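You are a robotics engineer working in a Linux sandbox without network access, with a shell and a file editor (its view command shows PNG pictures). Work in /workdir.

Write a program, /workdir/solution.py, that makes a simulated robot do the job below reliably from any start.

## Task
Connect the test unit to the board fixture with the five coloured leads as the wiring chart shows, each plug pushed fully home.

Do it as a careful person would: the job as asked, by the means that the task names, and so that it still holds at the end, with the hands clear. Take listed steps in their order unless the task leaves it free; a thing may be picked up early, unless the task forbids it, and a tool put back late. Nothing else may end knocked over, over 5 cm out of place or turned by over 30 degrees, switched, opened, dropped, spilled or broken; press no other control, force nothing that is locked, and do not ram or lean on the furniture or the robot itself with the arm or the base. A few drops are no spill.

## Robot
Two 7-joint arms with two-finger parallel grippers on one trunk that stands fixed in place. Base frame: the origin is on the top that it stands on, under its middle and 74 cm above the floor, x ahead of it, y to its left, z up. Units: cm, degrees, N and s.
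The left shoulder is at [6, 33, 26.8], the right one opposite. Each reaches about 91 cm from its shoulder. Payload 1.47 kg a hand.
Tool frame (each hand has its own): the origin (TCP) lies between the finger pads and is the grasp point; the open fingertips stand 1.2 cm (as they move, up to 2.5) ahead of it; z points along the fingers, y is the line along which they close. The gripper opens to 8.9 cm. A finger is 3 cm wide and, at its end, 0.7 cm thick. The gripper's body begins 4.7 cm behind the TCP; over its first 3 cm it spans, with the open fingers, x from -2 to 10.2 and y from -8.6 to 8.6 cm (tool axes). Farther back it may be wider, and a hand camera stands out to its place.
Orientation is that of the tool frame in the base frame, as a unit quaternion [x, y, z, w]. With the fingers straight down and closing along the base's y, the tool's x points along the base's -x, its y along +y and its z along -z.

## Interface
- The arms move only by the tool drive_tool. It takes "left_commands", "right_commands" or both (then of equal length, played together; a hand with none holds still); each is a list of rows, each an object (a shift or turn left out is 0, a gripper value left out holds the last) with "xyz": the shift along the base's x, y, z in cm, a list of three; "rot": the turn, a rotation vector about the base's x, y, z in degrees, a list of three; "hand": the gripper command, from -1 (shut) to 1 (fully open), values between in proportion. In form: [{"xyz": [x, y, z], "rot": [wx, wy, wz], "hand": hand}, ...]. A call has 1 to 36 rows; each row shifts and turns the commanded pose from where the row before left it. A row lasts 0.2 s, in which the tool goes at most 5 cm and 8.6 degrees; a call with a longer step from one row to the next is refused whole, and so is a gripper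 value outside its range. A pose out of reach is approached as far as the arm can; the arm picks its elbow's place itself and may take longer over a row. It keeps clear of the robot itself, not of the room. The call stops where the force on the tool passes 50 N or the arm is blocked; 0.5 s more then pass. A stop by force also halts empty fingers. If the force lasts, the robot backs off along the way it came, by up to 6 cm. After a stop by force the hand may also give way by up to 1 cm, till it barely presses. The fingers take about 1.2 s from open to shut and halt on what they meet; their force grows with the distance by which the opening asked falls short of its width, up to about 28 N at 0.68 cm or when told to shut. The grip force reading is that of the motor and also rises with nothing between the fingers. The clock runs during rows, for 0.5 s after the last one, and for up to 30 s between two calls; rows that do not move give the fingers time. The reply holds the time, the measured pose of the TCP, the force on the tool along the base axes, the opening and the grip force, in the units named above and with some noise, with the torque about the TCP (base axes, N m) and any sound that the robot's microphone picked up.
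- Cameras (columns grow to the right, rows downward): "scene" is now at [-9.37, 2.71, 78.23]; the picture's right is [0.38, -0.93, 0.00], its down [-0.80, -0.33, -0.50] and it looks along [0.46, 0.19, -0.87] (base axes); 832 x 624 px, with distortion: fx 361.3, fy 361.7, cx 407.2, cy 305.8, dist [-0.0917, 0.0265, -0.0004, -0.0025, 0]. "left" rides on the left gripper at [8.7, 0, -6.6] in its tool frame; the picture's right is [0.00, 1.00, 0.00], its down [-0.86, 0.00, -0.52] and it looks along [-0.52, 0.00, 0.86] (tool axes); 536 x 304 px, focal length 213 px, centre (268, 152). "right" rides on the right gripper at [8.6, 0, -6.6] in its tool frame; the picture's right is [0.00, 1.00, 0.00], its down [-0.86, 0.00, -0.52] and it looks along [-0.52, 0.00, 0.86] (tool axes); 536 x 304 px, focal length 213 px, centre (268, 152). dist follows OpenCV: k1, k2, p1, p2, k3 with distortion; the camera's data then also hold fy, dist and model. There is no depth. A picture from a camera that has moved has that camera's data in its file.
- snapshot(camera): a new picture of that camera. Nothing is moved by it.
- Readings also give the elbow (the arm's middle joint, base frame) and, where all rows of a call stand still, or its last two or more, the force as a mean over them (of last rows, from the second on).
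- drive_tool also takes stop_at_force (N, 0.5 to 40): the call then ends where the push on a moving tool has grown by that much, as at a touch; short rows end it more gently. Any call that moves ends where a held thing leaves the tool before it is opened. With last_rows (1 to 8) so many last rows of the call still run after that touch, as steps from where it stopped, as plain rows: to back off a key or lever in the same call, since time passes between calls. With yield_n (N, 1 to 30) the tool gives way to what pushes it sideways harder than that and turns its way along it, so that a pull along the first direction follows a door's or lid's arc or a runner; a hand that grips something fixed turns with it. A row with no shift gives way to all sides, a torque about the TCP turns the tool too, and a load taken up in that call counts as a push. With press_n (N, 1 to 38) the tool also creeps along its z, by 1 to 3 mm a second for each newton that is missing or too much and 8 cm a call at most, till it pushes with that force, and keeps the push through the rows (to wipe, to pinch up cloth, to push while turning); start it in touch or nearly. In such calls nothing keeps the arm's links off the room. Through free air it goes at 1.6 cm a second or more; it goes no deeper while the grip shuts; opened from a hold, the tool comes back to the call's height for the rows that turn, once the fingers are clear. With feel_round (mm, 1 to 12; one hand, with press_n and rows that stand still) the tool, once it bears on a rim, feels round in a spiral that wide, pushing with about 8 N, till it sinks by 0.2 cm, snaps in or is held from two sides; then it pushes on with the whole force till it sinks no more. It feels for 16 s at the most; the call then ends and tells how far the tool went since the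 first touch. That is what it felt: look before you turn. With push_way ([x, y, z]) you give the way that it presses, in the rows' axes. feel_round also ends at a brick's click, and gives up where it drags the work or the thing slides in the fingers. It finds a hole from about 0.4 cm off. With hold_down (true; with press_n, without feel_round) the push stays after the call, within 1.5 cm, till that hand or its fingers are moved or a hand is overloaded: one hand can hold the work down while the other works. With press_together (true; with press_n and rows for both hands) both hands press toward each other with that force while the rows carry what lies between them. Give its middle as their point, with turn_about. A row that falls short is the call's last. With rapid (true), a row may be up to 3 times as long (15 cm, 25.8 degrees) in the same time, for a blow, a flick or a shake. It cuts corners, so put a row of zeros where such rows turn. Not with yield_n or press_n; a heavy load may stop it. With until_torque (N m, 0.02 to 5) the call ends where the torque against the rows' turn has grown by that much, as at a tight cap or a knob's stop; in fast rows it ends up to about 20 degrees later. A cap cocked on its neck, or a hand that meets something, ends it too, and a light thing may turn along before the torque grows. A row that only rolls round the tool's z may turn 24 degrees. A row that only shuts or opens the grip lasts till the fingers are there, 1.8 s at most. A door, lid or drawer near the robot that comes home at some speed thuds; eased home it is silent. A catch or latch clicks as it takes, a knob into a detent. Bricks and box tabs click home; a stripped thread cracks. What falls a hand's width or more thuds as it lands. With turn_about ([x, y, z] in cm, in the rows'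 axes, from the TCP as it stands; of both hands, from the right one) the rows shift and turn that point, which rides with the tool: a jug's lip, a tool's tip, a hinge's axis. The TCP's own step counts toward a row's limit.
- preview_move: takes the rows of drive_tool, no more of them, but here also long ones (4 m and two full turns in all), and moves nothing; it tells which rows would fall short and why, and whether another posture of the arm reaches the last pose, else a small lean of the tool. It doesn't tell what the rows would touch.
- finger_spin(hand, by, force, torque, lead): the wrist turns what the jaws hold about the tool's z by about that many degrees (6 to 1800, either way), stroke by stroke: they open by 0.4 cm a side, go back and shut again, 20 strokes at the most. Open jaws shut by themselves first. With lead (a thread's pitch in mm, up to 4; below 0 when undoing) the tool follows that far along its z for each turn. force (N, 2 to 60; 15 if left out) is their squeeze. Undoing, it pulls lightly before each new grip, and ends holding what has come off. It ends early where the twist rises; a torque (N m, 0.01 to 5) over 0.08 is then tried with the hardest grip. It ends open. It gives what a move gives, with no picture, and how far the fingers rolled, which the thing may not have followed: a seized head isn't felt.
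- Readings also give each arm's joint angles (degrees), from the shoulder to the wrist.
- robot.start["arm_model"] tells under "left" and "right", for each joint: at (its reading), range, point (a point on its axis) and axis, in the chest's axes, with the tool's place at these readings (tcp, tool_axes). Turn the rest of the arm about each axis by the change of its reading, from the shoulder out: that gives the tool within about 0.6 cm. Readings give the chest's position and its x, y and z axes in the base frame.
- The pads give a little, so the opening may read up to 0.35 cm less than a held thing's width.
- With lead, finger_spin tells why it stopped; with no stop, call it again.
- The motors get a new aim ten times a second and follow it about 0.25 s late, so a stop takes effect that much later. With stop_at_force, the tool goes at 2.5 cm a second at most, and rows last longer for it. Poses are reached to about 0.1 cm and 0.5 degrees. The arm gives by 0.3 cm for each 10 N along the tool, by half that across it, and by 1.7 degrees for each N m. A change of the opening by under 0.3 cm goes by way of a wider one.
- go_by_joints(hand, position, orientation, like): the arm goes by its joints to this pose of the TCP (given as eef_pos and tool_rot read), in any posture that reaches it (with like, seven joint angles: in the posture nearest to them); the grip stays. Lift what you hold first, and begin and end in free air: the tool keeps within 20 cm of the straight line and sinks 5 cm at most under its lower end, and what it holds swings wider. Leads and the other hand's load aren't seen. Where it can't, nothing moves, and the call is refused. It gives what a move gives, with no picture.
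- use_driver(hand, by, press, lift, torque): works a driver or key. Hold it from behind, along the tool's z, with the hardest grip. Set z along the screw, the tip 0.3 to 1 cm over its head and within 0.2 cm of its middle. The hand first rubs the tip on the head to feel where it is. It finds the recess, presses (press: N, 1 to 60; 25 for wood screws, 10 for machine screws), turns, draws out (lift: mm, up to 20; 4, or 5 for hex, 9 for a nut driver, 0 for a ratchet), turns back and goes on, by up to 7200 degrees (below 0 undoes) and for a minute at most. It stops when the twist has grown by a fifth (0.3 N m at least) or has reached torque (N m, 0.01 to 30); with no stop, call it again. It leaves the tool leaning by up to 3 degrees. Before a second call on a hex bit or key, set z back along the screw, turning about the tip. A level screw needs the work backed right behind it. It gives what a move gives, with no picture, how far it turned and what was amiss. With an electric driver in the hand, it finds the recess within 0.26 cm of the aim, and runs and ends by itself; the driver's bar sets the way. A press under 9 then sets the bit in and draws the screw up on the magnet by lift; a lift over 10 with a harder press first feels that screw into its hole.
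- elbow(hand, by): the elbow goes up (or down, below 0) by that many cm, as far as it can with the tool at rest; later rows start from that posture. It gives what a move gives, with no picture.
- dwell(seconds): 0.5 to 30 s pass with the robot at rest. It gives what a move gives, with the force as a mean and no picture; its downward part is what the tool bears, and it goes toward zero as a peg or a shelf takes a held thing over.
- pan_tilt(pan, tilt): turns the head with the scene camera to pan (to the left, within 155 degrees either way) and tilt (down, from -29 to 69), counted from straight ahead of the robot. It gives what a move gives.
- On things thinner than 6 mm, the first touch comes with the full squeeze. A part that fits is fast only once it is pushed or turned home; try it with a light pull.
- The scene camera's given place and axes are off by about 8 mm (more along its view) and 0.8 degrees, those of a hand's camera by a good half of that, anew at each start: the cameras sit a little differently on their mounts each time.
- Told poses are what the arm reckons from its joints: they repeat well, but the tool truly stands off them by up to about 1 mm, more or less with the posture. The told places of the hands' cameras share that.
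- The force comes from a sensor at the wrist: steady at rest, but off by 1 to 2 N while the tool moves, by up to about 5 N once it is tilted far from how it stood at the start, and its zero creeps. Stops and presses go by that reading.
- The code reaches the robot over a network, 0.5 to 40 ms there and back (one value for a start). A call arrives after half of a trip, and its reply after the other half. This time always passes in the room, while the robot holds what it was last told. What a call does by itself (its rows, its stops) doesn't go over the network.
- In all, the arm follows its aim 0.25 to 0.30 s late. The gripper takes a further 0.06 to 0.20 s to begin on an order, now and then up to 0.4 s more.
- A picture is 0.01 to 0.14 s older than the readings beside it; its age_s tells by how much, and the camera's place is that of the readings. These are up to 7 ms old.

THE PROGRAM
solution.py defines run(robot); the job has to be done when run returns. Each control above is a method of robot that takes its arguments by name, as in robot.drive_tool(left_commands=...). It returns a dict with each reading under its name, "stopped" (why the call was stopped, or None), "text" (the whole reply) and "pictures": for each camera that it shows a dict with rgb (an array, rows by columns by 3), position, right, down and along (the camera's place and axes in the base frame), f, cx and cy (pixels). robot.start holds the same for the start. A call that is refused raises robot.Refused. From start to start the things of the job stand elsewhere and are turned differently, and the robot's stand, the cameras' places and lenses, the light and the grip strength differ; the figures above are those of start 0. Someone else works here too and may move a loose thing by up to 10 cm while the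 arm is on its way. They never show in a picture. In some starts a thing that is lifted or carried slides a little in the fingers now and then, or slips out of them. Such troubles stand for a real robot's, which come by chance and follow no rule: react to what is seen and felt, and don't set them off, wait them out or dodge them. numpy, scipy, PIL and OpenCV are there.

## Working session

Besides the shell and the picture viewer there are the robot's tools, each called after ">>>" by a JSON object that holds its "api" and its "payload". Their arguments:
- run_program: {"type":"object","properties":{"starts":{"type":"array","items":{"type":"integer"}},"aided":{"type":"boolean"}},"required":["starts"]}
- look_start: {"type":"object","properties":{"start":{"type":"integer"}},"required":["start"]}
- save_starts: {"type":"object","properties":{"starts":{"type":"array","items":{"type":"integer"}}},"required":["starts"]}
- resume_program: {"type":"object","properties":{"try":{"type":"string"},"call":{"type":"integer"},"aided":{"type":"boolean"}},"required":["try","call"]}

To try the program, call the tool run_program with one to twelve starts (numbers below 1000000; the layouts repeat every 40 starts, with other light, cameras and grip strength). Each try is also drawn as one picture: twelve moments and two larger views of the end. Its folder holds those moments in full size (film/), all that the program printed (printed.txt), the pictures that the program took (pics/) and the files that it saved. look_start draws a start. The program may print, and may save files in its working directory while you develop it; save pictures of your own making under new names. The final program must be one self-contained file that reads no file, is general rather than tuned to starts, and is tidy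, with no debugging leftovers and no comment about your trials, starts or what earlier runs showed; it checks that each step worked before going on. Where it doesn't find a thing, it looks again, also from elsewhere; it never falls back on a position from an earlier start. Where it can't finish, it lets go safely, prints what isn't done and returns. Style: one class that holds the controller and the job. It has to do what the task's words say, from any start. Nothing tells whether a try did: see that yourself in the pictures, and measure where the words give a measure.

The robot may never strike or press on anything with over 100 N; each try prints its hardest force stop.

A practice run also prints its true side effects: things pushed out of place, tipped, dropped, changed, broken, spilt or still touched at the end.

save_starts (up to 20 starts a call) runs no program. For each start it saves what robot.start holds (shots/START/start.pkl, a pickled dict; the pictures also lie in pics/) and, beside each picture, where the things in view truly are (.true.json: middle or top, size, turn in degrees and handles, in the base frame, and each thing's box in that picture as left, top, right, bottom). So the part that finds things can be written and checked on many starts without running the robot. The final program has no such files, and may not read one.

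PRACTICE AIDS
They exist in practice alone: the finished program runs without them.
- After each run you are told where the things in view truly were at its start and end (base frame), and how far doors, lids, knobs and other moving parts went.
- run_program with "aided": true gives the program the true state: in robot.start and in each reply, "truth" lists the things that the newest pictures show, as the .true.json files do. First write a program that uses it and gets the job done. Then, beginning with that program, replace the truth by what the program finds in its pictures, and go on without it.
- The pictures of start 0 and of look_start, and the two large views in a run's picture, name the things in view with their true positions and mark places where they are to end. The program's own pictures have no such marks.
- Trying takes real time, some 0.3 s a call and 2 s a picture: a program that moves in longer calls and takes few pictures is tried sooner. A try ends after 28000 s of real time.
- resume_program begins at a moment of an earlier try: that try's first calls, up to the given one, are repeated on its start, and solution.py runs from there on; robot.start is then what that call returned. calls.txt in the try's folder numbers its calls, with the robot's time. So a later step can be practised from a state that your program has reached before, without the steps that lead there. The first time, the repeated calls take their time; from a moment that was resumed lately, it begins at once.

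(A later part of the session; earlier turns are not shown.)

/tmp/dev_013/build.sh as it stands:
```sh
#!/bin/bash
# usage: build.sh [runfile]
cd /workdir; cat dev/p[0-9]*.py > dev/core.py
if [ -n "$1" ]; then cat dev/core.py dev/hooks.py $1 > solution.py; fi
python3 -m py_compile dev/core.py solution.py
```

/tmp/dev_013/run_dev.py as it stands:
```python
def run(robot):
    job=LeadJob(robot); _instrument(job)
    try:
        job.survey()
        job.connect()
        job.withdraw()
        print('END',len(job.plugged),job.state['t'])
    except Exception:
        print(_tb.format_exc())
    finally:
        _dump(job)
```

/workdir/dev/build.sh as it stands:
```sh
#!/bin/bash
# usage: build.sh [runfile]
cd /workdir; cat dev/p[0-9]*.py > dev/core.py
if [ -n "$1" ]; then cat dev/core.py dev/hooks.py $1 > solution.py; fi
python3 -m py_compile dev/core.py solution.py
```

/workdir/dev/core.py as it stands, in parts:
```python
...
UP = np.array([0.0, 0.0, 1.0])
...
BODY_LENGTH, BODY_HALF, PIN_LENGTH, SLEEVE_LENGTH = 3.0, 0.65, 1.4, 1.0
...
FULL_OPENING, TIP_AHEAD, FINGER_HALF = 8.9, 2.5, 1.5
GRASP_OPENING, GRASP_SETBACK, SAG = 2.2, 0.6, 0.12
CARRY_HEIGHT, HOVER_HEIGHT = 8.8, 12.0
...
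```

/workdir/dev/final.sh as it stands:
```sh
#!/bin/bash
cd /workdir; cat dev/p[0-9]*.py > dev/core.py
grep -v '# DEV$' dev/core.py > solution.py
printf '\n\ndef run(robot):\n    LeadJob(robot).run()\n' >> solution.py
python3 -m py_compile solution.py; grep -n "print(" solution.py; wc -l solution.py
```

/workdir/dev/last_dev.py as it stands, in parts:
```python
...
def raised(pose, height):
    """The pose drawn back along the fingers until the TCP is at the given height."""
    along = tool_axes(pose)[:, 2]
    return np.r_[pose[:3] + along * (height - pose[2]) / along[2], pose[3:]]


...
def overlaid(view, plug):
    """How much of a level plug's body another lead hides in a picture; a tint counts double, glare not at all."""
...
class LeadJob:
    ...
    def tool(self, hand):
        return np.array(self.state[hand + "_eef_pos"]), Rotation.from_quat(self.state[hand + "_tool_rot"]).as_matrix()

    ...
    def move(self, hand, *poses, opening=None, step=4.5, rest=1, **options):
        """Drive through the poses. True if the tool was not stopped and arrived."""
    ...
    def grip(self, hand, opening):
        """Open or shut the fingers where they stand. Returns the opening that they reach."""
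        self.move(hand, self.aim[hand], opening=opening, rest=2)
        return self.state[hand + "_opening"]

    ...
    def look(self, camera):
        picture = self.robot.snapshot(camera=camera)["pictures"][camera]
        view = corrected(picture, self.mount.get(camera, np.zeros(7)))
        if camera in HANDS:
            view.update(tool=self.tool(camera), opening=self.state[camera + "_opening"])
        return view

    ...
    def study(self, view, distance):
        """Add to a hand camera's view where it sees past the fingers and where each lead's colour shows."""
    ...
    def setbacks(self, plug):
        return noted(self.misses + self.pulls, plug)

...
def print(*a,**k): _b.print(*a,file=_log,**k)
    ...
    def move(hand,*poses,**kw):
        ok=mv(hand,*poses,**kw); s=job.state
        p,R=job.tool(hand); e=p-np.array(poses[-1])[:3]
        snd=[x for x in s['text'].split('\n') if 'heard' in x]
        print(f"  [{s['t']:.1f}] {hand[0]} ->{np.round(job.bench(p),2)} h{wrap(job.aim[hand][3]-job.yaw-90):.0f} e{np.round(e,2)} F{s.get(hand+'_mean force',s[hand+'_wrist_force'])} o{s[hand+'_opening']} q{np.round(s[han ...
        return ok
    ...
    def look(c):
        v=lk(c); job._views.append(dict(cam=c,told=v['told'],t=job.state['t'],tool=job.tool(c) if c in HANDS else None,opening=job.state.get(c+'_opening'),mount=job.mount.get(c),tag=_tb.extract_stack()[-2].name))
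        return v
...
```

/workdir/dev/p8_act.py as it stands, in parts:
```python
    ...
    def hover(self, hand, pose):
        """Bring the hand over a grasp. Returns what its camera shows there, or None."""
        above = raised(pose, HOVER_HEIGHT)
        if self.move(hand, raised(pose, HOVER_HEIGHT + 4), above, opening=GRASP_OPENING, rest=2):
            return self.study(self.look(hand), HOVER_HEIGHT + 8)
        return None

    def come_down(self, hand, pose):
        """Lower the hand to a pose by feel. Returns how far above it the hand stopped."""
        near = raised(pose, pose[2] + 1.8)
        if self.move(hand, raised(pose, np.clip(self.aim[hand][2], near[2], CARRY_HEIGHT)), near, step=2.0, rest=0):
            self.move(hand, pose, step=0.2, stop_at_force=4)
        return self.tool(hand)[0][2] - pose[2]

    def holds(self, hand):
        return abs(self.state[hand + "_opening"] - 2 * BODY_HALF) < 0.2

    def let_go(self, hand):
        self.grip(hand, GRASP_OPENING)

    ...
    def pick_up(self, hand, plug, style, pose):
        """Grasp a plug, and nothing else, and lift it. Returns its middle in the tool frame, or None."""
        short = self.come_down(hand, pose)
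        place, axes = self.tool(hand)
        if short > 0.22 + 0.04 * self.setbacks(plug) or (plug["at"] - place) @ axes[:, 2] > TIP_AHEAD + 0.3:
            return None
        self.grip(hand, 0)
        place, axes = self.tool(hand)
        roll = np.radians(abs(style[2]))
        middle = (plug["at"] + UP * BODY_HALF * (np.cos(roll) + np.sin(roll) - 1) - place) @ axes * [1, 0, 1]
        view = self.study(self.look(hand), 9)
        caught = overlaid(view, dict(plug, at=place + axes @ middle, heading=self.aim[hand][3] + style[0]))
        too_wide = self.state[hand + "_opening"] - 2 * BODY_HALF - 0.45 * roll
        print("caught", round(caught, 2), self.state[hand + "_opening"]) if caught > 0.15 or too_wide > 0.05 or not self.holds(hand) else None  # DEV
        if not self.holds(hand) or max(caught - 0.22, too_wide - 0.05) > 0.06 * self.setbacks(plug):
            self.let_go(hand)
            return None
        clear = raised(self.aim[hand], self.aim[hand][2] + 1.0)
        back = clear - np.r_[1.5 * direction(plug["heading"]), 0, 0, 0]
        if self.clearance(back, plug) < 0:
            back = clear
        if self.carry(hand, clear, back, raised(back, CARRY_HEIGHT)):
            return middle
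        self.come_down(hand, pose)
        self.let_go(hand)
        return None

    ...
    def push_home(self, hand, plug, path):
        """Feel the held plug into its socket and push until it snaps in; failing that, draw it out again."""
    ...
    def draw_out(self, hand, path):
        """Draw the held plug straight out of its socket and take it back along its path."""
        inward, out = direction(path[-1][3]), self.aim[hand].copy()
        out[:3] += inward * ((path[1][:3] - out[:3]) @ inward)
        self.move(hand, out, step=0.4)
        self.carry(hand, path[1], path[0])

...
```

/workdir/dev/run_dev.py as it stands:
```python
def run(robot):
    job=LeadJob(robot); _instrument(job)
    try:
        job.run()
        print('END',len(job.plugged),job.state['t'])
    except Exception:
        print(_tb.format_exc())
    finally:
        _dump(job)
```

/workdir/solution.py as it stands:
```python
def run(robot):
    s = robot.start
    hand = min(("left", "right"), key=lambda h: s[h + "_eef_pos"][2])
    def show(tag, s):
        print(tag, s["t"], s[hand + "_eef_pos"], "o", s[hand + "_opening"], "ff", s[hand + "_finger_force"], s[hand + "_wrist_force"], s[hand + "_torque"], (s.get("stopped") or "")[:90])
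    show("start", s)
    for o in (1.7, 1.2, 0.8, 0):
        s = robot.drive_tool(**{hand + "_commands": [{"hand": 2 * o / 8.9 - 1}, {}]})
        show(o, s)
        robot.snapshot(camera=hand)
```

```bash
cd /workdir && python3 - <<'E'
p='dev/p8_act.py'; s=open(p).read()
def sub(old,new):
    global s
    assert s.count(old)==1,old
    s=s.replace(old,new)
sub('''        if self.move(hand, raised(pose, HOVER_HEIGHT + 4), above, opening=GRASP_OPENING, rest=2):
            return self.study(self.look(hand), HOVER_HEIGHT + 8)
        return None
''','''        if not self.move(hand, raised(pose, HOVER_HEIGHT + 4), above, opening=GRASP_OPENING, rest=2):
            return None
        if self.state[hand + "_opening"] < GRASP_OPENING / 2:
            raise RuntimeError(f"the {hand} gripper does not open")
        return self.study(self.look(hand), HOVER_HEIGHT + 8)
''')
sub('''    def let_go(self, hand):
''','''    def take_hold(self, hand, leeway):
        """Shut the fingers on a plug little by little. False if a light squeeze finds more than the plug in them."""
        width = 2 * BODY_HALF
        self.grip(hand, width + 0.4)
        if self.grip(hand, width - 0.1) > width + leeway:
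            print("light TOO WIDE", self.state[hand + "_opening"], self.state[hand + "_finger_force"], round(leeway, 2))  # DEV
            return False
        print("light", self.state[hand + "_opening"], self.state[hand + "_finger_force"], round(leeway, 2))  # DEV
        self.grip(hand, width - 0.5)
        self.grip(hand, 0)
        return self.holds(hand)

    def let_go(self, hand):
''')
old=s[s.index('        short = self.come_down(hand, pose)\n'):s.index('        clear = raised(self.aim[hand], self.aim[hand][2] + 1.0)')]
sub(old,'''        setbacks, roll = self.setbacks(plug), np.radians(abs(style[2]))
        short = self.come_down(hand, pose)
        place, axes = self.tool(hand)
        if short > 0.22 + 0.04 * setbacks or (plug["at"] - place) @ axes[:, 2] > TIP_AHEAD + 0.3:
            return None
        held = self.take_hold(hand, 0.11 + 0.45 * roll + 0.02 * setbacks)
        place, axes = self.tool(hand)
        middle = (plug["at"] + UP * BODY_HALF * (np.cos(roll) + np.sin(roll) - 1) - place) @ axes * [1, 0, 1]
        view = self.study(self.look(hand), 9)
        caught = overlaid(view, dict(plug, at=place + axes @ middle, heading=self.aim[hand][3] + style[0]))
        print("caught", round(caught, 2), self.state[hand + "_opening"]) if caught > 0.15 or not held else None  # DEV
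        if not held or caught > 0.22 + 0.06 * setbacks:
            self.let_go(hand)
            return None
''')
sub('''            self.grip(hand, 0)
            self.look(hand)  # DEV
            self.plugged.discard((colour, box))
            if unplug:
                self.draw_out(hand, path)
            seated = not unplug and self.holds(hand) and self.push_home(hand, plug, path)
''','''            if not self.take_hold(hand, 0.15):
                self.let_go(hand)
                return
            self.look(hand)  # DEV
            self.plugged.discard((colour, box))
            if unplug:
                self.draw_out(hand, path)
            seated = not unplug and self.push_home(hand, plug, path)
''')
open(p,'w').write(s)
E
dev/build.sh dev/run_dev.py; cat dev/sl.py; cat dev/run_resume.py
```

```text
# sl.py run [starts..] : compact log
import sys,re,glob
run=int(sys.argv[1]); want=sys.argv[2:]
for d in sorted(glob.glob(f'/workdir/runs/{run:03d}_start*'),key=lambda d:int(d.split('start')[-1])):
    s=d.split('start')[-1]
    if want and s not in want: continue
    out=[];t=0;last=None
    for l in open(d+'/log.txt').read().split('\n'):
        m=re.match(r'\s*\[([\d.]+)\]',l)
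        sq=lambda x:re.sub(r'\s+',' ',x).replace('[ ','[').replace(' ]',']')
        if m:
            t=float(m.group(1))
            for k in ('passed its limit','blocked','left the tool','pop','thud'):
                if k in l: out.append(f' !{k}@{t:.0f}')
            continue
        w=l.split()
        if not w or w[0] in('STOCK','rock','All','over'): continue
        if w[0]=='HANDLE': out.append(f"\n{t:.0f} H {w[1]}{w[2]} "+sq(' '.join(w[3:-1])).replace('(0, 0, 0)','').replace('right','R').replace('left','L'))
        elif w[0]=='closeup':
            if float(w[-2])<.8 or float(w[-1])>.05: out.append(f' cu{w[-2]}/{w[-1]}')
        elif w[0]=='push': out.append(' snap' if w[3]=='snap' else ' NO'+sq(l[l.index('['):l.index(']')+1]))
        elif w[0] in('PULL','ROLL','SWEEP'): out.append(f"\n{t:.0f} "+re.sub(r' (0\.6|2\.5|4\.)\]',']',sq(l)))
        elif w[0]=='seated':
            if float(w[3])>.25 and float(w[4])>.3 or .3<float(w[4])<.72: out.append(' '+l)
        elif w[0] in('chart','END') or l.startswith('Trace') : out.append('\n'+l)
        else: out.append(' '+sq(l))
    txt=''.join(out); L=txt.split('\n')
    if not want:
        n=sum(bool(re.fullmatch(r'\d+ H \w+ \[[^]]*\] [RL] (\([^)]*\))? ?snap',x)) for x in L)
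        L=[x for x in L if not re.fullmatch(r'\d+ H \w+ \[[^]]*\] [RL] (\([^)]*\))? ?snap',x) and not x.startswith('chart')]+[f'({n} plain)']
    print('==',s,'\n'.join(x[:200] for x in L[:32]))
def run(robot):
    import os,json
    D=_pk.load(open(open('/workdir/dev/resume_from.txt').read().strip()+'/dump.pkl','rb'))
    st=dict(robot.start); st.setdefault('arm_model',{h:{k:v.tolist() for k,v in D['model'][h].items()} for h in HANDS}); 
    robot.start.update(st)
    job=LeadJob(robot); _instrument(job)
    for k in ('mount','rows','origin','yaw','model','chest','wiring'): setattr(job,k,D[k])
    job.in_doubt=True; job.survey=lambda:None
    try:
        job.run()
        print('END',len(job.plugged),job.state['t'])
    except Exception:
        print(_tb.format_exc())
    finally:
        _dump(job)
```

>>> {"api": "run_program", "payload": {"starts": [535,514,575,615,566,569,560,529,541,546]}}

```text
start 535: the program ran to its end; ended at 661 s after 370 calls; force stops 0; side effects: none; picture: runs/050_start535/film.png
truly, at the start (base frame, cm): yellow test lead middle [44.1, 6.2, 0.3]; yellow plug middle [25.5, -9.3, 0.7], turned 83.0 degrees; yellow plug middle [62.6, 21.7, 0.7], turned 23.0 degrees; red test lead middle [35.3, 6.7, 0.3]; red plug middle [16.3, -8.3, 0.7], turned 33.0 degrees; red plug middle [54.3, 21.7, 0.7], turned -2.0 degrees; green test lead middle [42.0, 24.3, 0.3]; green plug middle [21.9, 11.0, 0.7], turned -109.0 degrees; green plug middle [61.7, 38.3, 0.7], turned 23.0 degrees; black test lead middle [26.8, 11.6, 0.3]; black plug middle [8.4, -4.0, 0.7], turned -7.0 degrees; black plug middle [44.2, 28.4, 0.7], turned 50.0 degrees; blue test lead middle [34.4, 21.5, 0.5]; blue plug middle [16.8, 4.9, 0.9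], turned -42.0 degrees; blue plug middle [52.4, 37.3, 0.7], turned 104.0 degrees; wiring chart middle [40.6, 72.0, 13.3], turned 21.0 degrees
truly, at the end (base frame, cm): yellow test lead middle [35.1, 11.4, 1.9]; yellow plug middle [19.3, 12.5, 4.0], turned 70.0 degrees; yellow plug middle [34.3, 27.5, 4.0], turned -127.0 degrees; red test lead middle [31.1, 8.7, 1.9]; red plug middle [13.9, 7.1, 4.0], turned 43.0 degrees; red plug middle [31.7, 24.8, 4.0], turned -46.0 degrees; green test lead middle [41.7, 19.2, 1.8]; green plug middle [24.7, 17.9, 4.0], turned -138.0 degrees; green plug middle [39.7, 32.9, 4.0], turned -143.0 degrees; black test lead middle [34.3, 12.4, 1.8]; black plug middle [16.6, 9.8, 4.0], turned -126.0 degrees; black plug middle [37.0, 30.1, 4.0], turned 41.0 degrees; blue test lead middle [39.4, 17.4, 1.9]; blue plug middle [22.0, 15.2, 4.0], turned 77.0 degrees; blue plug middle [42.4, 35.5, 4.0], turned 168.0 degrees

start 514: the program ran to its end; ended at 588 s after 320 calls; force stops 0; side effects: none; picture: runs/050_start514/film.png
truly, at the start (base frame, cm): yellow test lead middle [49.9, 10.9, 0.3]; yellow plug middle [34.1, -7.4, 0.7], turned 92.0 degrees; yellow plug middle [65.8, 29.2, 0.7], turned 33.0 degrees; red test lead middle [36.0, 9.6, 0.3]; red plug middle [18.4, -6.3, 0.7], turned 118.0 degrees; red plug middle [55.4, 23.2, 0.7], turned -10.0 degrees; green test lead middle [44.5, 18.1, 0.5]; green plug middle [25.2, 3.5, 0.7], turned 32.0 degrees; green plug middle [62.8, 33.9, 0.7], turned 96.0 degrees; black test lead middle [36.4, 13.5, 0.5]; black plug middle [25.5, -7.9, 0.7], turned 50.0 degrees; black plug middle [51.2, 31.9, 0.7], turned 122.0 degrees; blue test lead middle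 [32.1, 23.0, 0.3]; blue plug middle [14.7, 6.1, 0.7], turned 17.0 degrees; blue plug middle [49.4, 39.9, 0.7], turned 47.0 degrees; wiring chart middle [46.7, 79.6, 13.3], turned 29.0 degrees
truly, at the end (base frame, cm): yellow test lead middle [42.2, 18.5, 1.9]; yellow plug middle [26.4, 19.6, 4.0], turned -82.0 degrees; yellow plug middle [41.4, 34.5, 4.0], turned 69.0 degrees; red test lead middle [37.0, 14.9, 2.1]; red plug middle [21.0, 14.2, 4.0], turned -90.0 degrees; red plug middle [38.7, 31.8, 4.0], turned 28.0 degrees; green test lead middle [48.3, 25.0, 1.8]; green plug middle [31.8, 24.9, 4.0], turned -142.0 degrees; green plug middle [46.8, 39.9, 4.0], turned 161.0 degrees; black test lead middle [41.3, 19.8, 1.6]; black plug middle [23.7, 16.9, 4.0], turned -131.0 degrees; black plug middle [44.1, 37.2, 4.0], turned 35.0 degrees; blue test lead middle [46.8, 25.1, 1.8]; blue plug middle [29.1, 22.3, 4.0], turned -170.0 degrees; blue plug middle [49.4, 42.6, 4.0], turned -17.0 degrees

start 575: the program ran to its end; ended at 679 s after 388 calls; force stops 0; side effects: none; picture: runs/050_start575/film.png
truly, at the start (base frame, cm): yellow test lead middle [44.1, 6.2, 0.3]; yellow plug middle [25.5, -9.3, 0.7], turned 83.0 degrees; yellow plug middle [62.6, 21.7, 0.7], turned 23.0 degrees; red test lead middle [35.3, 6.7, 0.3]; red plug middle [16.3, -8.3, 0.7], turned 33.0 degrees; red plug middle [54.3, 21.7, 0.7], turned -2.0 degrees; green test lead middle [42.0, 24.3, 0.3]; green plug middle [21.9, 11.0, 0.7], turned -109.0 degrees; green plug middle [61.7, 38.3, 0.7], turned 23.0 degrees; black test lead middle [26.8, 11.6, 0.3]; black plug middle [8.4, -4.0, 0.7], turned -7.0 degrees; black plug middle [44.2, 28.4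, 0.7], turned 50.0 degrees; blue test lead middle [34.4, 21.5, 0.5]; blue plug middle [16.8, 4.9, 0.9], turned -42.0 degrees; blue plug middle [52.4, 37.3, 0.7], turned 104.0 degrees
truly, at the end (base frame, cm): yellow test lead middle [34.9, 11.2, 2.0]; yellow plug middle [19.3, 12.5, 4.0], turned -134.0 degrees; yellow plug middle [34.3, 27.5, 4.0], turned 86.0 degrees; red test lead middle [31.2, 8.5, 1.7]; red plug middle [13.9, 7.1, 4.0], turned 42.0 degrees; red plug middle [31.6, 24.8, 4.0], turned 32.0 degrees; green test lead middle [41.3, 17.9, 1.8]; green plug middle [24.7, 17.9, 4.0], turned -145.0 degrees; green plug middle [39.7, 32.9, 4.0], turned 113.0 degrees; black test lead middle [33.4, 12.2, 2.0]; black plug middle [16.6, 9.8, 4.0], turned -117.0 degrees; black plug middle [37.0, 30.2, 4.0], turned 23.0 degrees; blue test lead middle [39.9, 18.3, 2.1]; blue plug middle [22.0, 15.2, 4.0], turned -138.0 degrees; blue plug middle [42.4, 35.5, 4.0], turned -159.0 degrees

start 615: the program ran to its end; ended at 574 s after 317 calls; force stops 0; side effects: none; picture: runs/050_start615/film.png
truly, at the start (base frame, cm): yellow test lead middle [44.1, 6.2, 0.3]; yellow plug middle [25.5, -9.3, 0.7], turned 83.0 degrees; yellow plug middle [62.6, 21.7, 0.7], turned 23.0 degrees; red test lead middle [35.3, 6.7, 0.3]; red plug middle [16.3, -8.3, 0.7], turned 33.0 degrees; red plug middle [54.3, 21.7, 0.7], turned -2.0 degrees; green test lead middle [42.0, 24.3, 0.3]; green plug middle [21.9, 11.0, 0.7], turned -109.0 degrees; green plug middle [61.7, 38.3, 0.7], turned 23.0 degrees; black test lead middle [26.8, 11.6, 0.3]; black plug middle [8.4, -4.0, 0.7], turned -7.0 degrees; black plug middle [44.2, 28.4, 0.7], turned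 50.0 degrees; blue test lead middle [34.4, 21.5, 0.5]; blue plug middle [16.8, 4.9, 0.9], turned -42.0 degrees; blue plug middle [52.4, 37.3, 0.7], turned 104.0 degrees; wiring chart middle [40.6, 72.0, 13.3], turned 21.0 degrees
truly, at the end (base frame, cm): yellow test lead middle [34.9, 11.2, 1.9]; yellow plug middle [19.3, 12.5, 4.0], turned -128.0 degrees; yellow plug middle [34.4, 27.4, 4.0], turned -167.0 degrees; red test lead middle [30.8, 8.0, 1.8]; red plug middle [13.9, 7.1, 4.0], turned 35.0 degrees; red plug middle [31.7, 24.7, 4.0], turned -97.0 degrees; green test lead middle [41.9, 19.1, 1.8]; green plug middle [24.7, 17.9, 4.0], turned 46.0 degrees; green plug middle [39.8, 32.8, 4.0], turned -171.0 degrees; black test lead middle [34.4, 12.5, 1.9]; black plug middle [16.6, 9.8, 4.0], turned -107.0 degrees; black plug middle [37.0, 30.2, 4.0], turned -89.0 degrees; blue test lead middle [39.6, 17.7, 1.9]; blue plug middle [22.0, 15.2, 4.0], turned -137.0 degrees; blue plug middle [42.4, 35.5, 4.0], turned 117.0 degrees

start 566: the program ran to its end; ended at 542 s after 309 calls; force stops 0; side effects: none; picture: runs/050_start566/film.png
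truly, at the start (base frame, cm): yellow test lead middle [47.7, 13.6, 0.3]; yellow plug middle [31.3, -4.3, 0.7], turned 48.0 degrees; yellow plug middle [64.0, 31.4, 0.7], turned 38.0 degrees; red test lead middle [32.4, -2.5, 0.3]; red plug middle [12.7, -16.5, 0.7], turned 36.0 degrees; red plug middle [52.3, 11.4, 0.7], turned 9.0 degrees; green test lead middle [40.8, 30.2, 0.3]; green plug middle [27.2, 10.6, 0.7], turned 67.0 degrees; green plug middle [57.0, 48.0, 0.7], turned -155.0 degrees; black test lead middle [32.3, 10.3, 0.3]; black plug middle [15.3, -6.8, 0.7], turned 26.0 degrees; black plug middle [49.4, 27.5, 0.7], turned 51.0 degrees; blue test lead middle [35.5, 22.2, 0.3]; blue plug middle [16.8, 6.8, 0.7], turned 37.0 degrees; blue plug middle [54.2, 37.5, 0.7], turned 44.0 degrees; wiring chart middle [42.0, 67.2, 13.3], turned 31.0 degrees
truly, at the end (base frame, cm): yellow test lead middle [35.1, 11.4, 1.8]; yellow plug middle [19.3, 12.5, 4.0], turned 98.0 degrees; yellow plug middle [34.3, 27.5, 4.0], turned 89.0 degrees; red test lead middle [30.8, 7.9, 2.1]; red plug middle [13.9, 7.1, 4.0], turned -8.0 degrees; red plug middle [31.6, 24.8, 4.0], turned 44.0 degrees; green test lead middle [41.9, 19.5, 1.9]; green plug middle [24.7, 17.9, 4.0], turned 45.0 degrees; green plug middle [39.7, 32.9, 4.0], turned -157.0 degrees; black test lead middle [34.4, 12.5, 1.9]; black plug middle [16.6, 9.8, 4.0], turned 26.0 degrees; black plug middle [37.0, 30.2, 4.0], turned -61.0 degrees; blue test lead middle [39.6, 17.7, 1.9]; blue plug middle [22.0, 15.2, 4.0], turned -134.0 degrees; blue plug middle [42.4, 35.6, 4.0], turned -82.0 degrees

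start 569: the program ran to its end; ended at 592 s after 333 calls; force stops 0; side effects: none; picture: runs/050_start569/film.png
truly, at the start (base frame, cm): yellow test lead middle [45.4, 23.0, 0.3]; yellow plug middle [28.2, 6.0, 0.7], turned 90.0 degrees; yellow plug middle [62.6, 40.1, 0.7], turned 24.0 degrees; red test lead middle [33.2, 3.8, 0.3]; red plug middle [15.0, -12.0, 0.7], turned -37.0 degrees; red plug middle [51.6, 19.6, 0.7], turned 41.0 degrees; green test lead middle [42.7, 9.3, 0.3]; green plug middle [29.3, -10.9, 0.7], turned 37.0 degrees; green plug middle [56.2, 29.4, 0.7], turned 137.0 degrees; black test lead middle [33.0, 17.7, 0.4]; black plug middle [19.5, -2.3, 0.7], turned 59.0 degrees; black plug middle [45.7, 38.3, 0.7], turned 67.0 degrees; blue test lead middle [33.9, 21.6, 0.3]; blue plug middle [16.4, 4.8, 0.7], turned -10.0 degrees; blue plug middle [51.4, 38.3, 0.7], turned 25.0 degrees; wiring chart middle [36.5, 62.0, 13.3], turned 33.0 degrees
truly, at the end (base frame, cm): yellow test lead middle [36.2, 13.1, 1.9]; yellow plug middle [19.3, 12.5, 4.0], turned -131.0 degrees; yellow plug middle [34.3, 27.5, 4.0], turned 131.0 degrees; red test lead middle [30.8, 7.9, 1.8]; red plug middle [13.9, 7.1, 4.0], turned 39.0 degrees; red plug middle [31.6, 24.8, 4.0], turned 60.0 degrees; green test lead middle [39.9, 16.6, 1.9]; green plug middle [24.7, 17.9, 4.0], turned -135.0 degrees; green plug middle [39.7, 32.9, 4.0], turned 19.0 degrees; black test lead middle [34.3, 12.3, 1.9]; black plug middle [16.7, 9.8, 4.0], turned -180.0 degrees; black plug middle [37.0, 30.2, 4.0], turned -14.0 degrees; blue test lead middle [39.5, 17.7, 1.7]; blue plug middle [22.0, 15.2, 4.0], turned -138.0 degrees; blue plug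 middle [42.4, 35.5, 4.0], turned -118.0 degrees; wiring chart middle [36.5, 62.0, 13.3], turned 33.0 degrees

start 560: the program ran to its end; ended at 509 s after 276 calls; force stops 0; side effects: none; picture: runs/050_start560/film.png
truly, at the start (base frame, cm): yellow test lead middle [55.5, 23.8, 0.4]; yellow plug middle [41.7, 4.3, 0.7], turned 128.0 degrees; yellow plug middle [68.1, 44.3, 0.7], turned 60.0 degrees; red test lead middle [45.9, 12.0, 0.3]; red plug middle [30.0, -6.1, 0.7], turned 46.0 degrees; red plug middle [62.2, 29.8, 0.7], turned 31.0 degrees; green test lead middle [28.2, 21.0, 0.3]; green plug middle [9.6, 5.5, 0.7], turned 41.0 degrees; green plug middle [47.1, 36.0, 0.7], turned 33.0 degrees; black test lead middle [40.4, 33.0, 0.4]; black plug middle [25.4, 14.3, 0.7], turned 61.0 degrees; black plug middle [57.3, 50.2, 0.7], turned 39.0 degrees; blue test lead middle [37.9, 11.0, 0.3]; blue plug middle [23.1, -8.2, 0.7], turned 25.0 degrees; blue plug middle [52.7, 30.2, 0.7], turned 55.0 degrees; wiring chart middle [50.5, 78.4, 13.3], turned 29.0 degrees
truly, at the end (base frame, cm): yellow test lead middle [42.3, 18.6, 1.9]; yellow plug middle [26.4, 19.6, 4.0], turned -117.0 degrees; yellow plug middle [41.4, 34.5, 4.0], turned 113.0 degrees; red test lead middle [38.0, 15.0, 2.1]; red plug middle [21.0, 14.2, 4.0], turned -107.0 degrees; red plug middle [38.7, 31.8, 4.0], turned -14.0 degrees; green test lead middle [44.3, 23.1, 1.7]; green plug middle [31.7, 24.9, 4.0], turned -136.0 degrees; green plug middle [46.7, 39.9, 4.0], turned -113.0 degrees; black test lead middle [41.9, 21.8, 2.0]; black plug middle [23.7, 16.9, 4.0], turned 48.0 degrees; black plug middle [44.1, 37.2, 4.0], turned -33.0 degrees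; blue test lead middle [46.7, 24.8, 1.9]; blue plug middle [29.1, 22.3, 4.0], turned -114.0 degrees; blue plug middle [49.5, 42.6, 4.0], turned -81.0 degrees

start 529: the program ran to its end; ended at 601 s after 324 calls; force stops 0; side effects: none; picture: runs/050_start529/film.png
truly, at the start (base frame, cm): yellow test lead middle [45.4, 23.0, 0.3]; yellow plug middle [28.2, 6.0, 0.7], turned 90.0 degrees; yellow plug middle [62.6, 40.1, 0.7], turned 24.0 degrees; red test lead middle [33.2, 3.8, 0.3]; red plug middle [15.0, -12.0, 0.7], turned -37.0 degrees; red plug middle [51.6, 19.6, 0.7], turned 41.0 degrees; green test lead middle [42.7, 9.3, 0.3]; green plug middle [29.3, -10.9, 0.7], turned 37.0 degrees; green plug middle [56.2, 29.4, 0.7], turned 137.0 degrees; black test lead middle [33.0, 17.7, 0.4]; black plug middle [19.5, -2.3, 0.7], turned 59.0 degrees; black plug middle [45.7, 38.3, 0.7], turned 67.0 degrees; blue test lead middle [33.9, 21.6, 0.3]; blue plug middle [16.4, 4.8, 0.7], turned -10.0 degrees; blue plug middle [51.4, 38.3, 0.7], turned 25.0 degrees; wiring chart middle [36.5, 62.0, 13.3], turned 33.0 degrees
truly, at the end (base frame, cm): yellow test lead middle [35.0, 11.3, 1.8]; yellow plug middle [19.3, 12.5, 4.0], turned 99.0 degrees; yellow plug middle [34.4, 27.4, 4.0], turned 106.0 degrees; red test lead middle [30.7, 7.8, 1.8]; red plug middle [13.9, 7.1, 4.0], turned 41.0 degrees; red plug middle [31.6, 24.8, 4.0], turned 49.0 degrees; green test lead middle [40.8, 17.2, 1.9]; green plug middle [24.7, 17.9, 4.0], turned -65.0 degrees; green plug middle [39.7, 32.8, 4.0], turned 26.0 degrees; black test lead middle [34.4, 12.6, 2.0]; black plug middle [16.6, 9.8, 4.0], turned 94.0 degrees; black plug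 middle [37.0, 30.2, 4.0], turned -109.0 degrees; blue test lead middle [39.4, 17.7, 1.8]; blue plug middle [22.0, 15.2, 4.0], turned -135.0 degrees; blue plug middle [42.4, 35.5, 4.0], turned 138.0 degrees; wiring chart middle [36.5, 62.0, 13.3], turned 33.0 degrees

start 541: the program ran to its end; ended at 534 s after 293 calls; force stops 0; side effects: none; picture: runs/050_start541/film.png
truly, at the start (base frame, cm): yellow test lead middle [49.8, 13.4, 0.3]; yellow plug middle [33.1, -4.1, 0.7], turned 89.0 degrees; yellow plug middle [66.5, 30.9, 0.7], turned 30.0 degrees; red test lead middle [40.4, 8.2, 0.3]; red plug middle [24.0, -9.6, 0.7], turned 42.0 degrees; red plug middle [56.8, 26.0, 0.7], turned 7.0 degrees; green test lead middle [47.5, 20.9, 0.3]; green plug middle [29.4, 4.8, 0.7], turned 29.0 degrees; green plug middle [65.6, 37.0, 0.7], turned 40.0 degrees; black test lead middle [29.5, 17.8, 0.3]; black plug middle [13.3, -0.1, 0.7], turned 29.0 degrees; black plug middle [45.7, 35.9, 0.7], turned 54.0 degrees; blue test lead middle [37.8, 29.7, 0.3]; blue plug middle [20.8, 12.4, 0.7], turned 18.0 degrees; blue plug middle [54.6, 47.0, 0.7], turned 48.0 degrees; wiring chart middle [46.8, 72.8, 13.3], turned 23.0 degrees
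truly, at the end (base frame, cm): yellow test lead middle [38.5, 14.7, 1.9]; yellow plug middle [22.9, 16.0, 4.0], turned -135.0 degrees; yellow plug middle [37.9, 30.9, 4.0], turned 65.0 degrees; red test lead middle [34.3, 11.5, 1.9]; red plug middle [17.5, 10.7, 4.0], turned -82.0 degrees; red plug middle [35.2, 28.3, 4.0], turned 50.0 degrees; green test lead middle [45.1, 21.9, 1.9]; green plug middle [28.2, 21.4, 4.0], turned -145.0 degrees; green plug middle [43.2, 36.4, 4.0], turned 174.0 degrees; black test lead middle [38.0, 16.1, 1.9]; black plug middle [20.2, 13.3, 4.0], turned -126.0 degrees; black plug middle [40.5, 33.7, 4.0], turned -138.0 degrees; blue test lead middle [43.2, 21.4, 1.7]; blue plug middle [25.5, 18.7, 4.0], turned -136.0 degrees; blue plug middle [45.9, 39.0, 4.0], turned -171.0 degrees

start 546: the program ran to its end; ended at 589 s after 324 calls; force stops 0; side effects: none; picture: runs/050_start546/film.png
truly, at the start (base frame, cm): yellow test lead middle [52.2, 18.2, 0.3]; yellow plug middle [34.6, 1.5, 0.7], turned 99.0 degrees; yellow plug middle [69.7, 34.8, 0.7], turned 18.0 degrees; red test lead middle [41.2, 10.0, 0.3]; red plug middle [23.9, -6.9, 0.7], turned -97.0 degrees; red plug middle [58.9, 26.6, 0.7], turned -91.0 degrees; green test lead middle [49.9, 23.3, 0.3]; green plug middle [31.5, 7.7, 0.7], turned 28.0 degrees; green plug middle [68.4, 39.0, 0.7], turned 39.0 degrees; black test lead middle [28.2, 20.9, 0.3]; black plug middle [10.0, 4.9, 0.7], turned -22.0 degrees; black plug middle [46.2, 37.1, 0.7], turned 168.0 degrees; blue test lead middle [40.0, 27.8, 0.3]; blue plug middle [21.1, 12.7, 0.7], turned 11.0 degrees; blue plug middle [58.8, 43.1, 0.7], turned 42.0 degrees
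truly, at the end (base frame, cm): yellow test lead middle [42.0, 18.3, 1.9]; yellow plug middle [26.4, 19.6, 4.0], turned -136.0 degrees; yellow plug middle [41.4, 34.5, 4.0], turned 175.0 degrees; red test lead middle [37.8, 14.9, 1.9]; red plug middle [21.0, 14.2, 4.0], turned -122.0 degrees; red plug middle [38.8, 31.8, 4.0], turned 28.0 degrees; green test lead middle [48.5, 25.2, 1.9]; green plug middle [31.8, 24.9, 4.0], turned -139.0 degrees; green plug middle [46.8, 39.9, 4.0], turned 148.0 degrees; black test lead middle [41.3, 19.5, 1.8]; black plug middle [23.7, 16.9, 4.0], turned -138.0 degrees; black plug middle [44.1, 37.2, 4.0], turned 74.0 degrees; blue test lead middle [46.7, 24.8, 1.9]; blue plug middle [29.1, 22.3, 4.0], turned -149.0 degrees; blue plug middle [49.4, 42.6, 4.0], turned 90.0 degrees
```

```bash
cd /workdir && cat runs/050_*/log.txt | grep "^light" | awk '{if ($2=="TOO") print "WIDE",$4,$5,$6; else print "ok",$2,$4}' | sort | uniq -c | column -c 200; sed -i "s/if not w or w\[0\] in('STOCK','rock','All','over'): continue/if not w or w[0] in('STOCK','rock','All','over') or (w[0]=='light' and w[1]!='TOO'): continue/" dev/sl.py; python3 dev/sl.py 050; cp solution.py dev/last_dev.py; dev/final.sh; cp solution.py dev/final_v4.py
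```

```text
== 514 
99 SWEEP blue 1 [22.8 0.6] left [18. 2.4 2.6] -36.0 99.0
168 H green0 [-24.5 11.8] R  NO[0.07 0.29 0.16] rocked True -1.1
223 H black1 [14. 12.5] L  light TOO WIDE 1.48 10.3 0.11 caught 0.01 1.48
246 PULL black 1 [14.4 11.8] left [9.4 12.2] [4.4 12.6]
END 10 587.5
(9 plain)
== 529 
63 SWEEP black 1 [24.2 1.7] left [19.5 2.7 2.6] -36.0 62.7
182 H black1 [24.6 7.9] L  NO[0.07 0.12 0.14] rocked True -2.9
226 H yellow0 [-10.5 12.2] R  light TOO WIDE 1.52 7.6 0.11 caught 0.0 1.52
251 PULL yellow 0 [-10.4 11.8] left [13.1 12.2] [18. 18.3]
329 H red1 [15. 19.1] L  NO[0.07 0.39 0.16] rocked True -2.5
376 H blue1 [31. 10.] L  cu0.79/0.0 snap
END 10 600.8
(7 plain)
== 535 
52 SWEEP green 0 [-11.4 4.3] left [-3. 5.1 2.7] -26.0 52.5
180 H red1 [18.5 19.5] L  NO[0.09 0.16 0.18] rocked True -3.8
225 H black1 [15.5 8.9] L  cu0.78/0.0
229 H black1 [16. 9.] L  light TOO WIDE 1.52 10.7 0.11 caught 0.23 1.52
345 H yellow1 [24.1 25.3] L  NO[0.06 0.24 0.18] rocked True -2.7
432 H green1 [36. 13.] L  snap REWORK blue 1 0 True !pop@491 put down at [21.4 18.8 2.8]
609 H blue1 [23.3 15.9] L  NO[0.04 0.46 0.2] rocked True -1.9
END 10 660.6
(7 plain)
== 541 
50 SWEEP blue 0 [-16.3 2.4] right [-12. 2.4 2.6] -36.0 49.8
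249 H blue1 [30.6 1.6] L (0, 0, 8) NO[-0.08 0.13 0.39] rocked True -2.3
394 H yellow1 [25.5 21.6] L  NO[0.02 -0.05 0.31] rocked True -5.4
END 10 533.9
(8 plain)
== 546 
51 SWEEP blue 0 [-20.7 2.5] right [-16.5 2.4 2.6] -36.0 51.4
124 SWEEP black 1 [13.5 2.8] left [9. 2.6 2.6] -36.0 123.5
204 H black1 [14.5 9.1] L (180, 0, 0) put down at [19.6 14.2 3.1]
END 10 589.3
(10 plain)
== 560 
108 H green1 [17.8 4.3] L (0, 0, 18) NO[-0.04 -0.08 0.34] rocked True -2.7
END 10 509.4
(9 plain)
== 566 
54 H black1 [19.2 11.9] L  NO[0.05 0.12 0.2] rocked True -2.7
447 H red0 [-34.1 17.6] R (0, 14, 0)
459 H red0 [-34.1 17.6] L  put down at [-24.3 18.8 3.1]
END 10 542.5
(9 plain)
== 569 
53 SWEEP black 1 [24. 1.7] left [19.5 2.6 2.6] -36.0 53.1
84 PULL black 1 [24.5 8.7] left [7.7 7.5] [7.1 16.5]
243 H yellow0 [-10.5 12.7] R  light TOO WIDE 1.48 9.1 0.11 caught 0.08 1.48
267 PULL yellow 0 [-10.4 12.3] left [10.6 12.8] [15.4 18.9]
288 H blue1 [28.5 10.5] L  NO[-0.02 0.02 0.08] rocked True -2.5
END 10 591.8
(9 plain)
== 575 
49 PULL green 0 [-11.5 4.4] left [17. 10.6] [23.5 18.1]
72 PULL green 0 [-11.5 4.4] left [19.5 11.3] [23.1 18.2]
124 SWEEP blue 0 [-18.9 4.7] right [-13.5 5.4 2.7] -26.0 123.9
176 H green0 [-3.9 5.9] R  snap seated black 0 -0.96 0.31
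270 H black0 [-31.1 5.6] R (0, 14, 0)
281 H black0 [-31.1 5.6] L (0, 0, -18) put down at [-29. 18.9 3.1]
364 H blue1 [28.2 7.2] L  NO[-0.03 0.07 0.01] rocked True -2.9
623 H yellow1 [23.9 25.2] L  NO[-0. -0.06 0.04] rocked True -3.6
END 10 678.9
(7 plain)
== 615 
50 SWEEP green 0 [-11.4 4.4] right [-4.5 5.1 2.7] -26.0 49.5
117 H blue0 [-18.3 5.1] R (0, 0, -8)
120 H blue0 [-18.4 5.] R (180, -12, 8) put down at [-21.8 11.7 2.9]
END 10 574.1
(10 plain)
1565:            print("Stopped:", trouble)
1568:        print("Not connected: " + ", ".join(undone) if undone else "All five leads are connected as the chart shows.")
1572 solution.pybash: column: command not found
```

```bash
cd /workdir && cat runs/050_*/log.txt | grep "^light" | awk '{if ($2=="TOO") print "WIDE",$4,$6; else print "ok",$2,$4}' | sort | uniq -c | tr '\n' ';'; echo; grep -n "DEV\|_tb\|pickle\|open(" solution.py; python3 -m pyflakes solution.py 2>/dev/null; awk 'length>125' solution.py | wc -l; diff dev/final_v3.py solution.py
```

```text
      2 WIDE 1.48 0.11;      2 WIDE 1.52 0.11;      3 ok 1.27 0.11;      8 ok 1.28 0.11;      6 ok 1.29 0.11;     12 ok 1.31 0.11;     36 ok 1.32 0.11;      1 ok 1.32 0.13;      2 ok 1.32 0.15;     19 ok 1.33 0.11;      1 ok 1.33 0.17;      1 ok 1.34 0.17;      1 ok 1.35 0.13;      1 ok 1.35 0.17;      2 ok 1.36 0.17;      1 ok 1.36 0.19;      1 ok 1.39 0.21;      1 ok 1.4 0.17;      1 ok 1.4 0.21;      1 ok 1.41 0.17;      1 ok 1.44 0.21;      4 ok 1.44 0.25;      2 ok 1.45 0.21;      1 ok 1.48 0.25;
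0
1136,1138c1136,1140
<         if self.move(hand, raised(pose, HOVER_HEIGHT + 4), above, opening=GRASP_OPENING, rest=2):
<             return self.study(self.look(hand), HOVER_HEIGHT + 8)
<         return None
---
>         if not self.move(hand, raised(pose, HOVER_HEIGHT + 4), above, opening=GRASP_OPENING, rest=2):
>             return None
>         if self.state[hand + "_opening"] < GRASP_OPENING / 2:
>             raise RuntimeError(f"the {hand} gripper does not open")
>         return self.study(self.look(hand), HOVER_HEIGHT + 8)
1149a1152,1161
>     def take_hold(self, hand, leeway):
>         """Shut the fingers on a plug little by little. False if a light squeeze finds more than the plug in them."""
>         width = 2 * BODY_HALF
>         self.grip(hand, width + 0.4)
>         if self.grip(hand, width - 0.1) > width + leeway:
>             return False
>         self.grip(hand, width - 0.5)
>         self.grip(hand, 0)
>         return self.holds(hand)
> 
1191c1203,1204
<         self.come_down(hand, pose)
---
>         setbacks, roll = self.setbacks(plug), np.radians(abs(style[2]))
>         short = self.come_down(hand, pose)
1193c1206
<         if (plug["at"] - place) @ axes[:, 2] > TIP_AHEAD + 0.3:
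---
>         if short > 0.22 + 0.04 * setbacks or (plug["at"] - place) @ axes[:, 2] > TIP_AHEAD + 0.3:
1195c1208
<         self.grip(hand, 0)
---
>         held = self.take_hold(hand, 0.11 + 0.45 * roll + 0.02 * setbacks)
1197d1209
<         roll = np.radians(abs(style[2]))
1201c1213
<         if not self.holds(hand) or caught > 0.22 + 0.06 * self.setbacks(plug):
---
>         if not held or caught > 0.22 + 0.06 * setbacks:
1337c1349,1351
<             self.grip(hand, 0)
---
>             if not self.take_hold(hand, 0.15):
>                 self.let_go(hand)
>                 return
1341c1355
<             seated = not unplug and self.holds(hand) and self.push_home(hand, plug, path)
---
>             seated = not unplug and self.push_home(hand, plug, path)
1409c1423
<             self.move(hand, self.aim[hand], self.aim[hand] + stroke, step=0.3, rest=0, **options)
---
>             self.move(hand, self.aim[hand], self.aim[hand] + stroke, rest=0, **options)
1426c1440
<             self.wipe(hand, pose, stroke, stop_at_force=SNAG_FORCE)
---
>             self.wipe(hand, pose, stroke, step=0.3, stop_at_force=SNAG_FORCE)
1452c1466
<             self.wipe(hand, raised(pose, pose[2] - 1.2), stroke, press_n=SLIDE_FORCE)
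---
>             self.wipe(hand, raised(pose, pose[2] - 1.2), stroke, step=0.15, press_n=SLIDE_FORCE)
```

```bash
cd /workdir && dev/build.sh dev/run_dev.py
```

```text
(no output)
```

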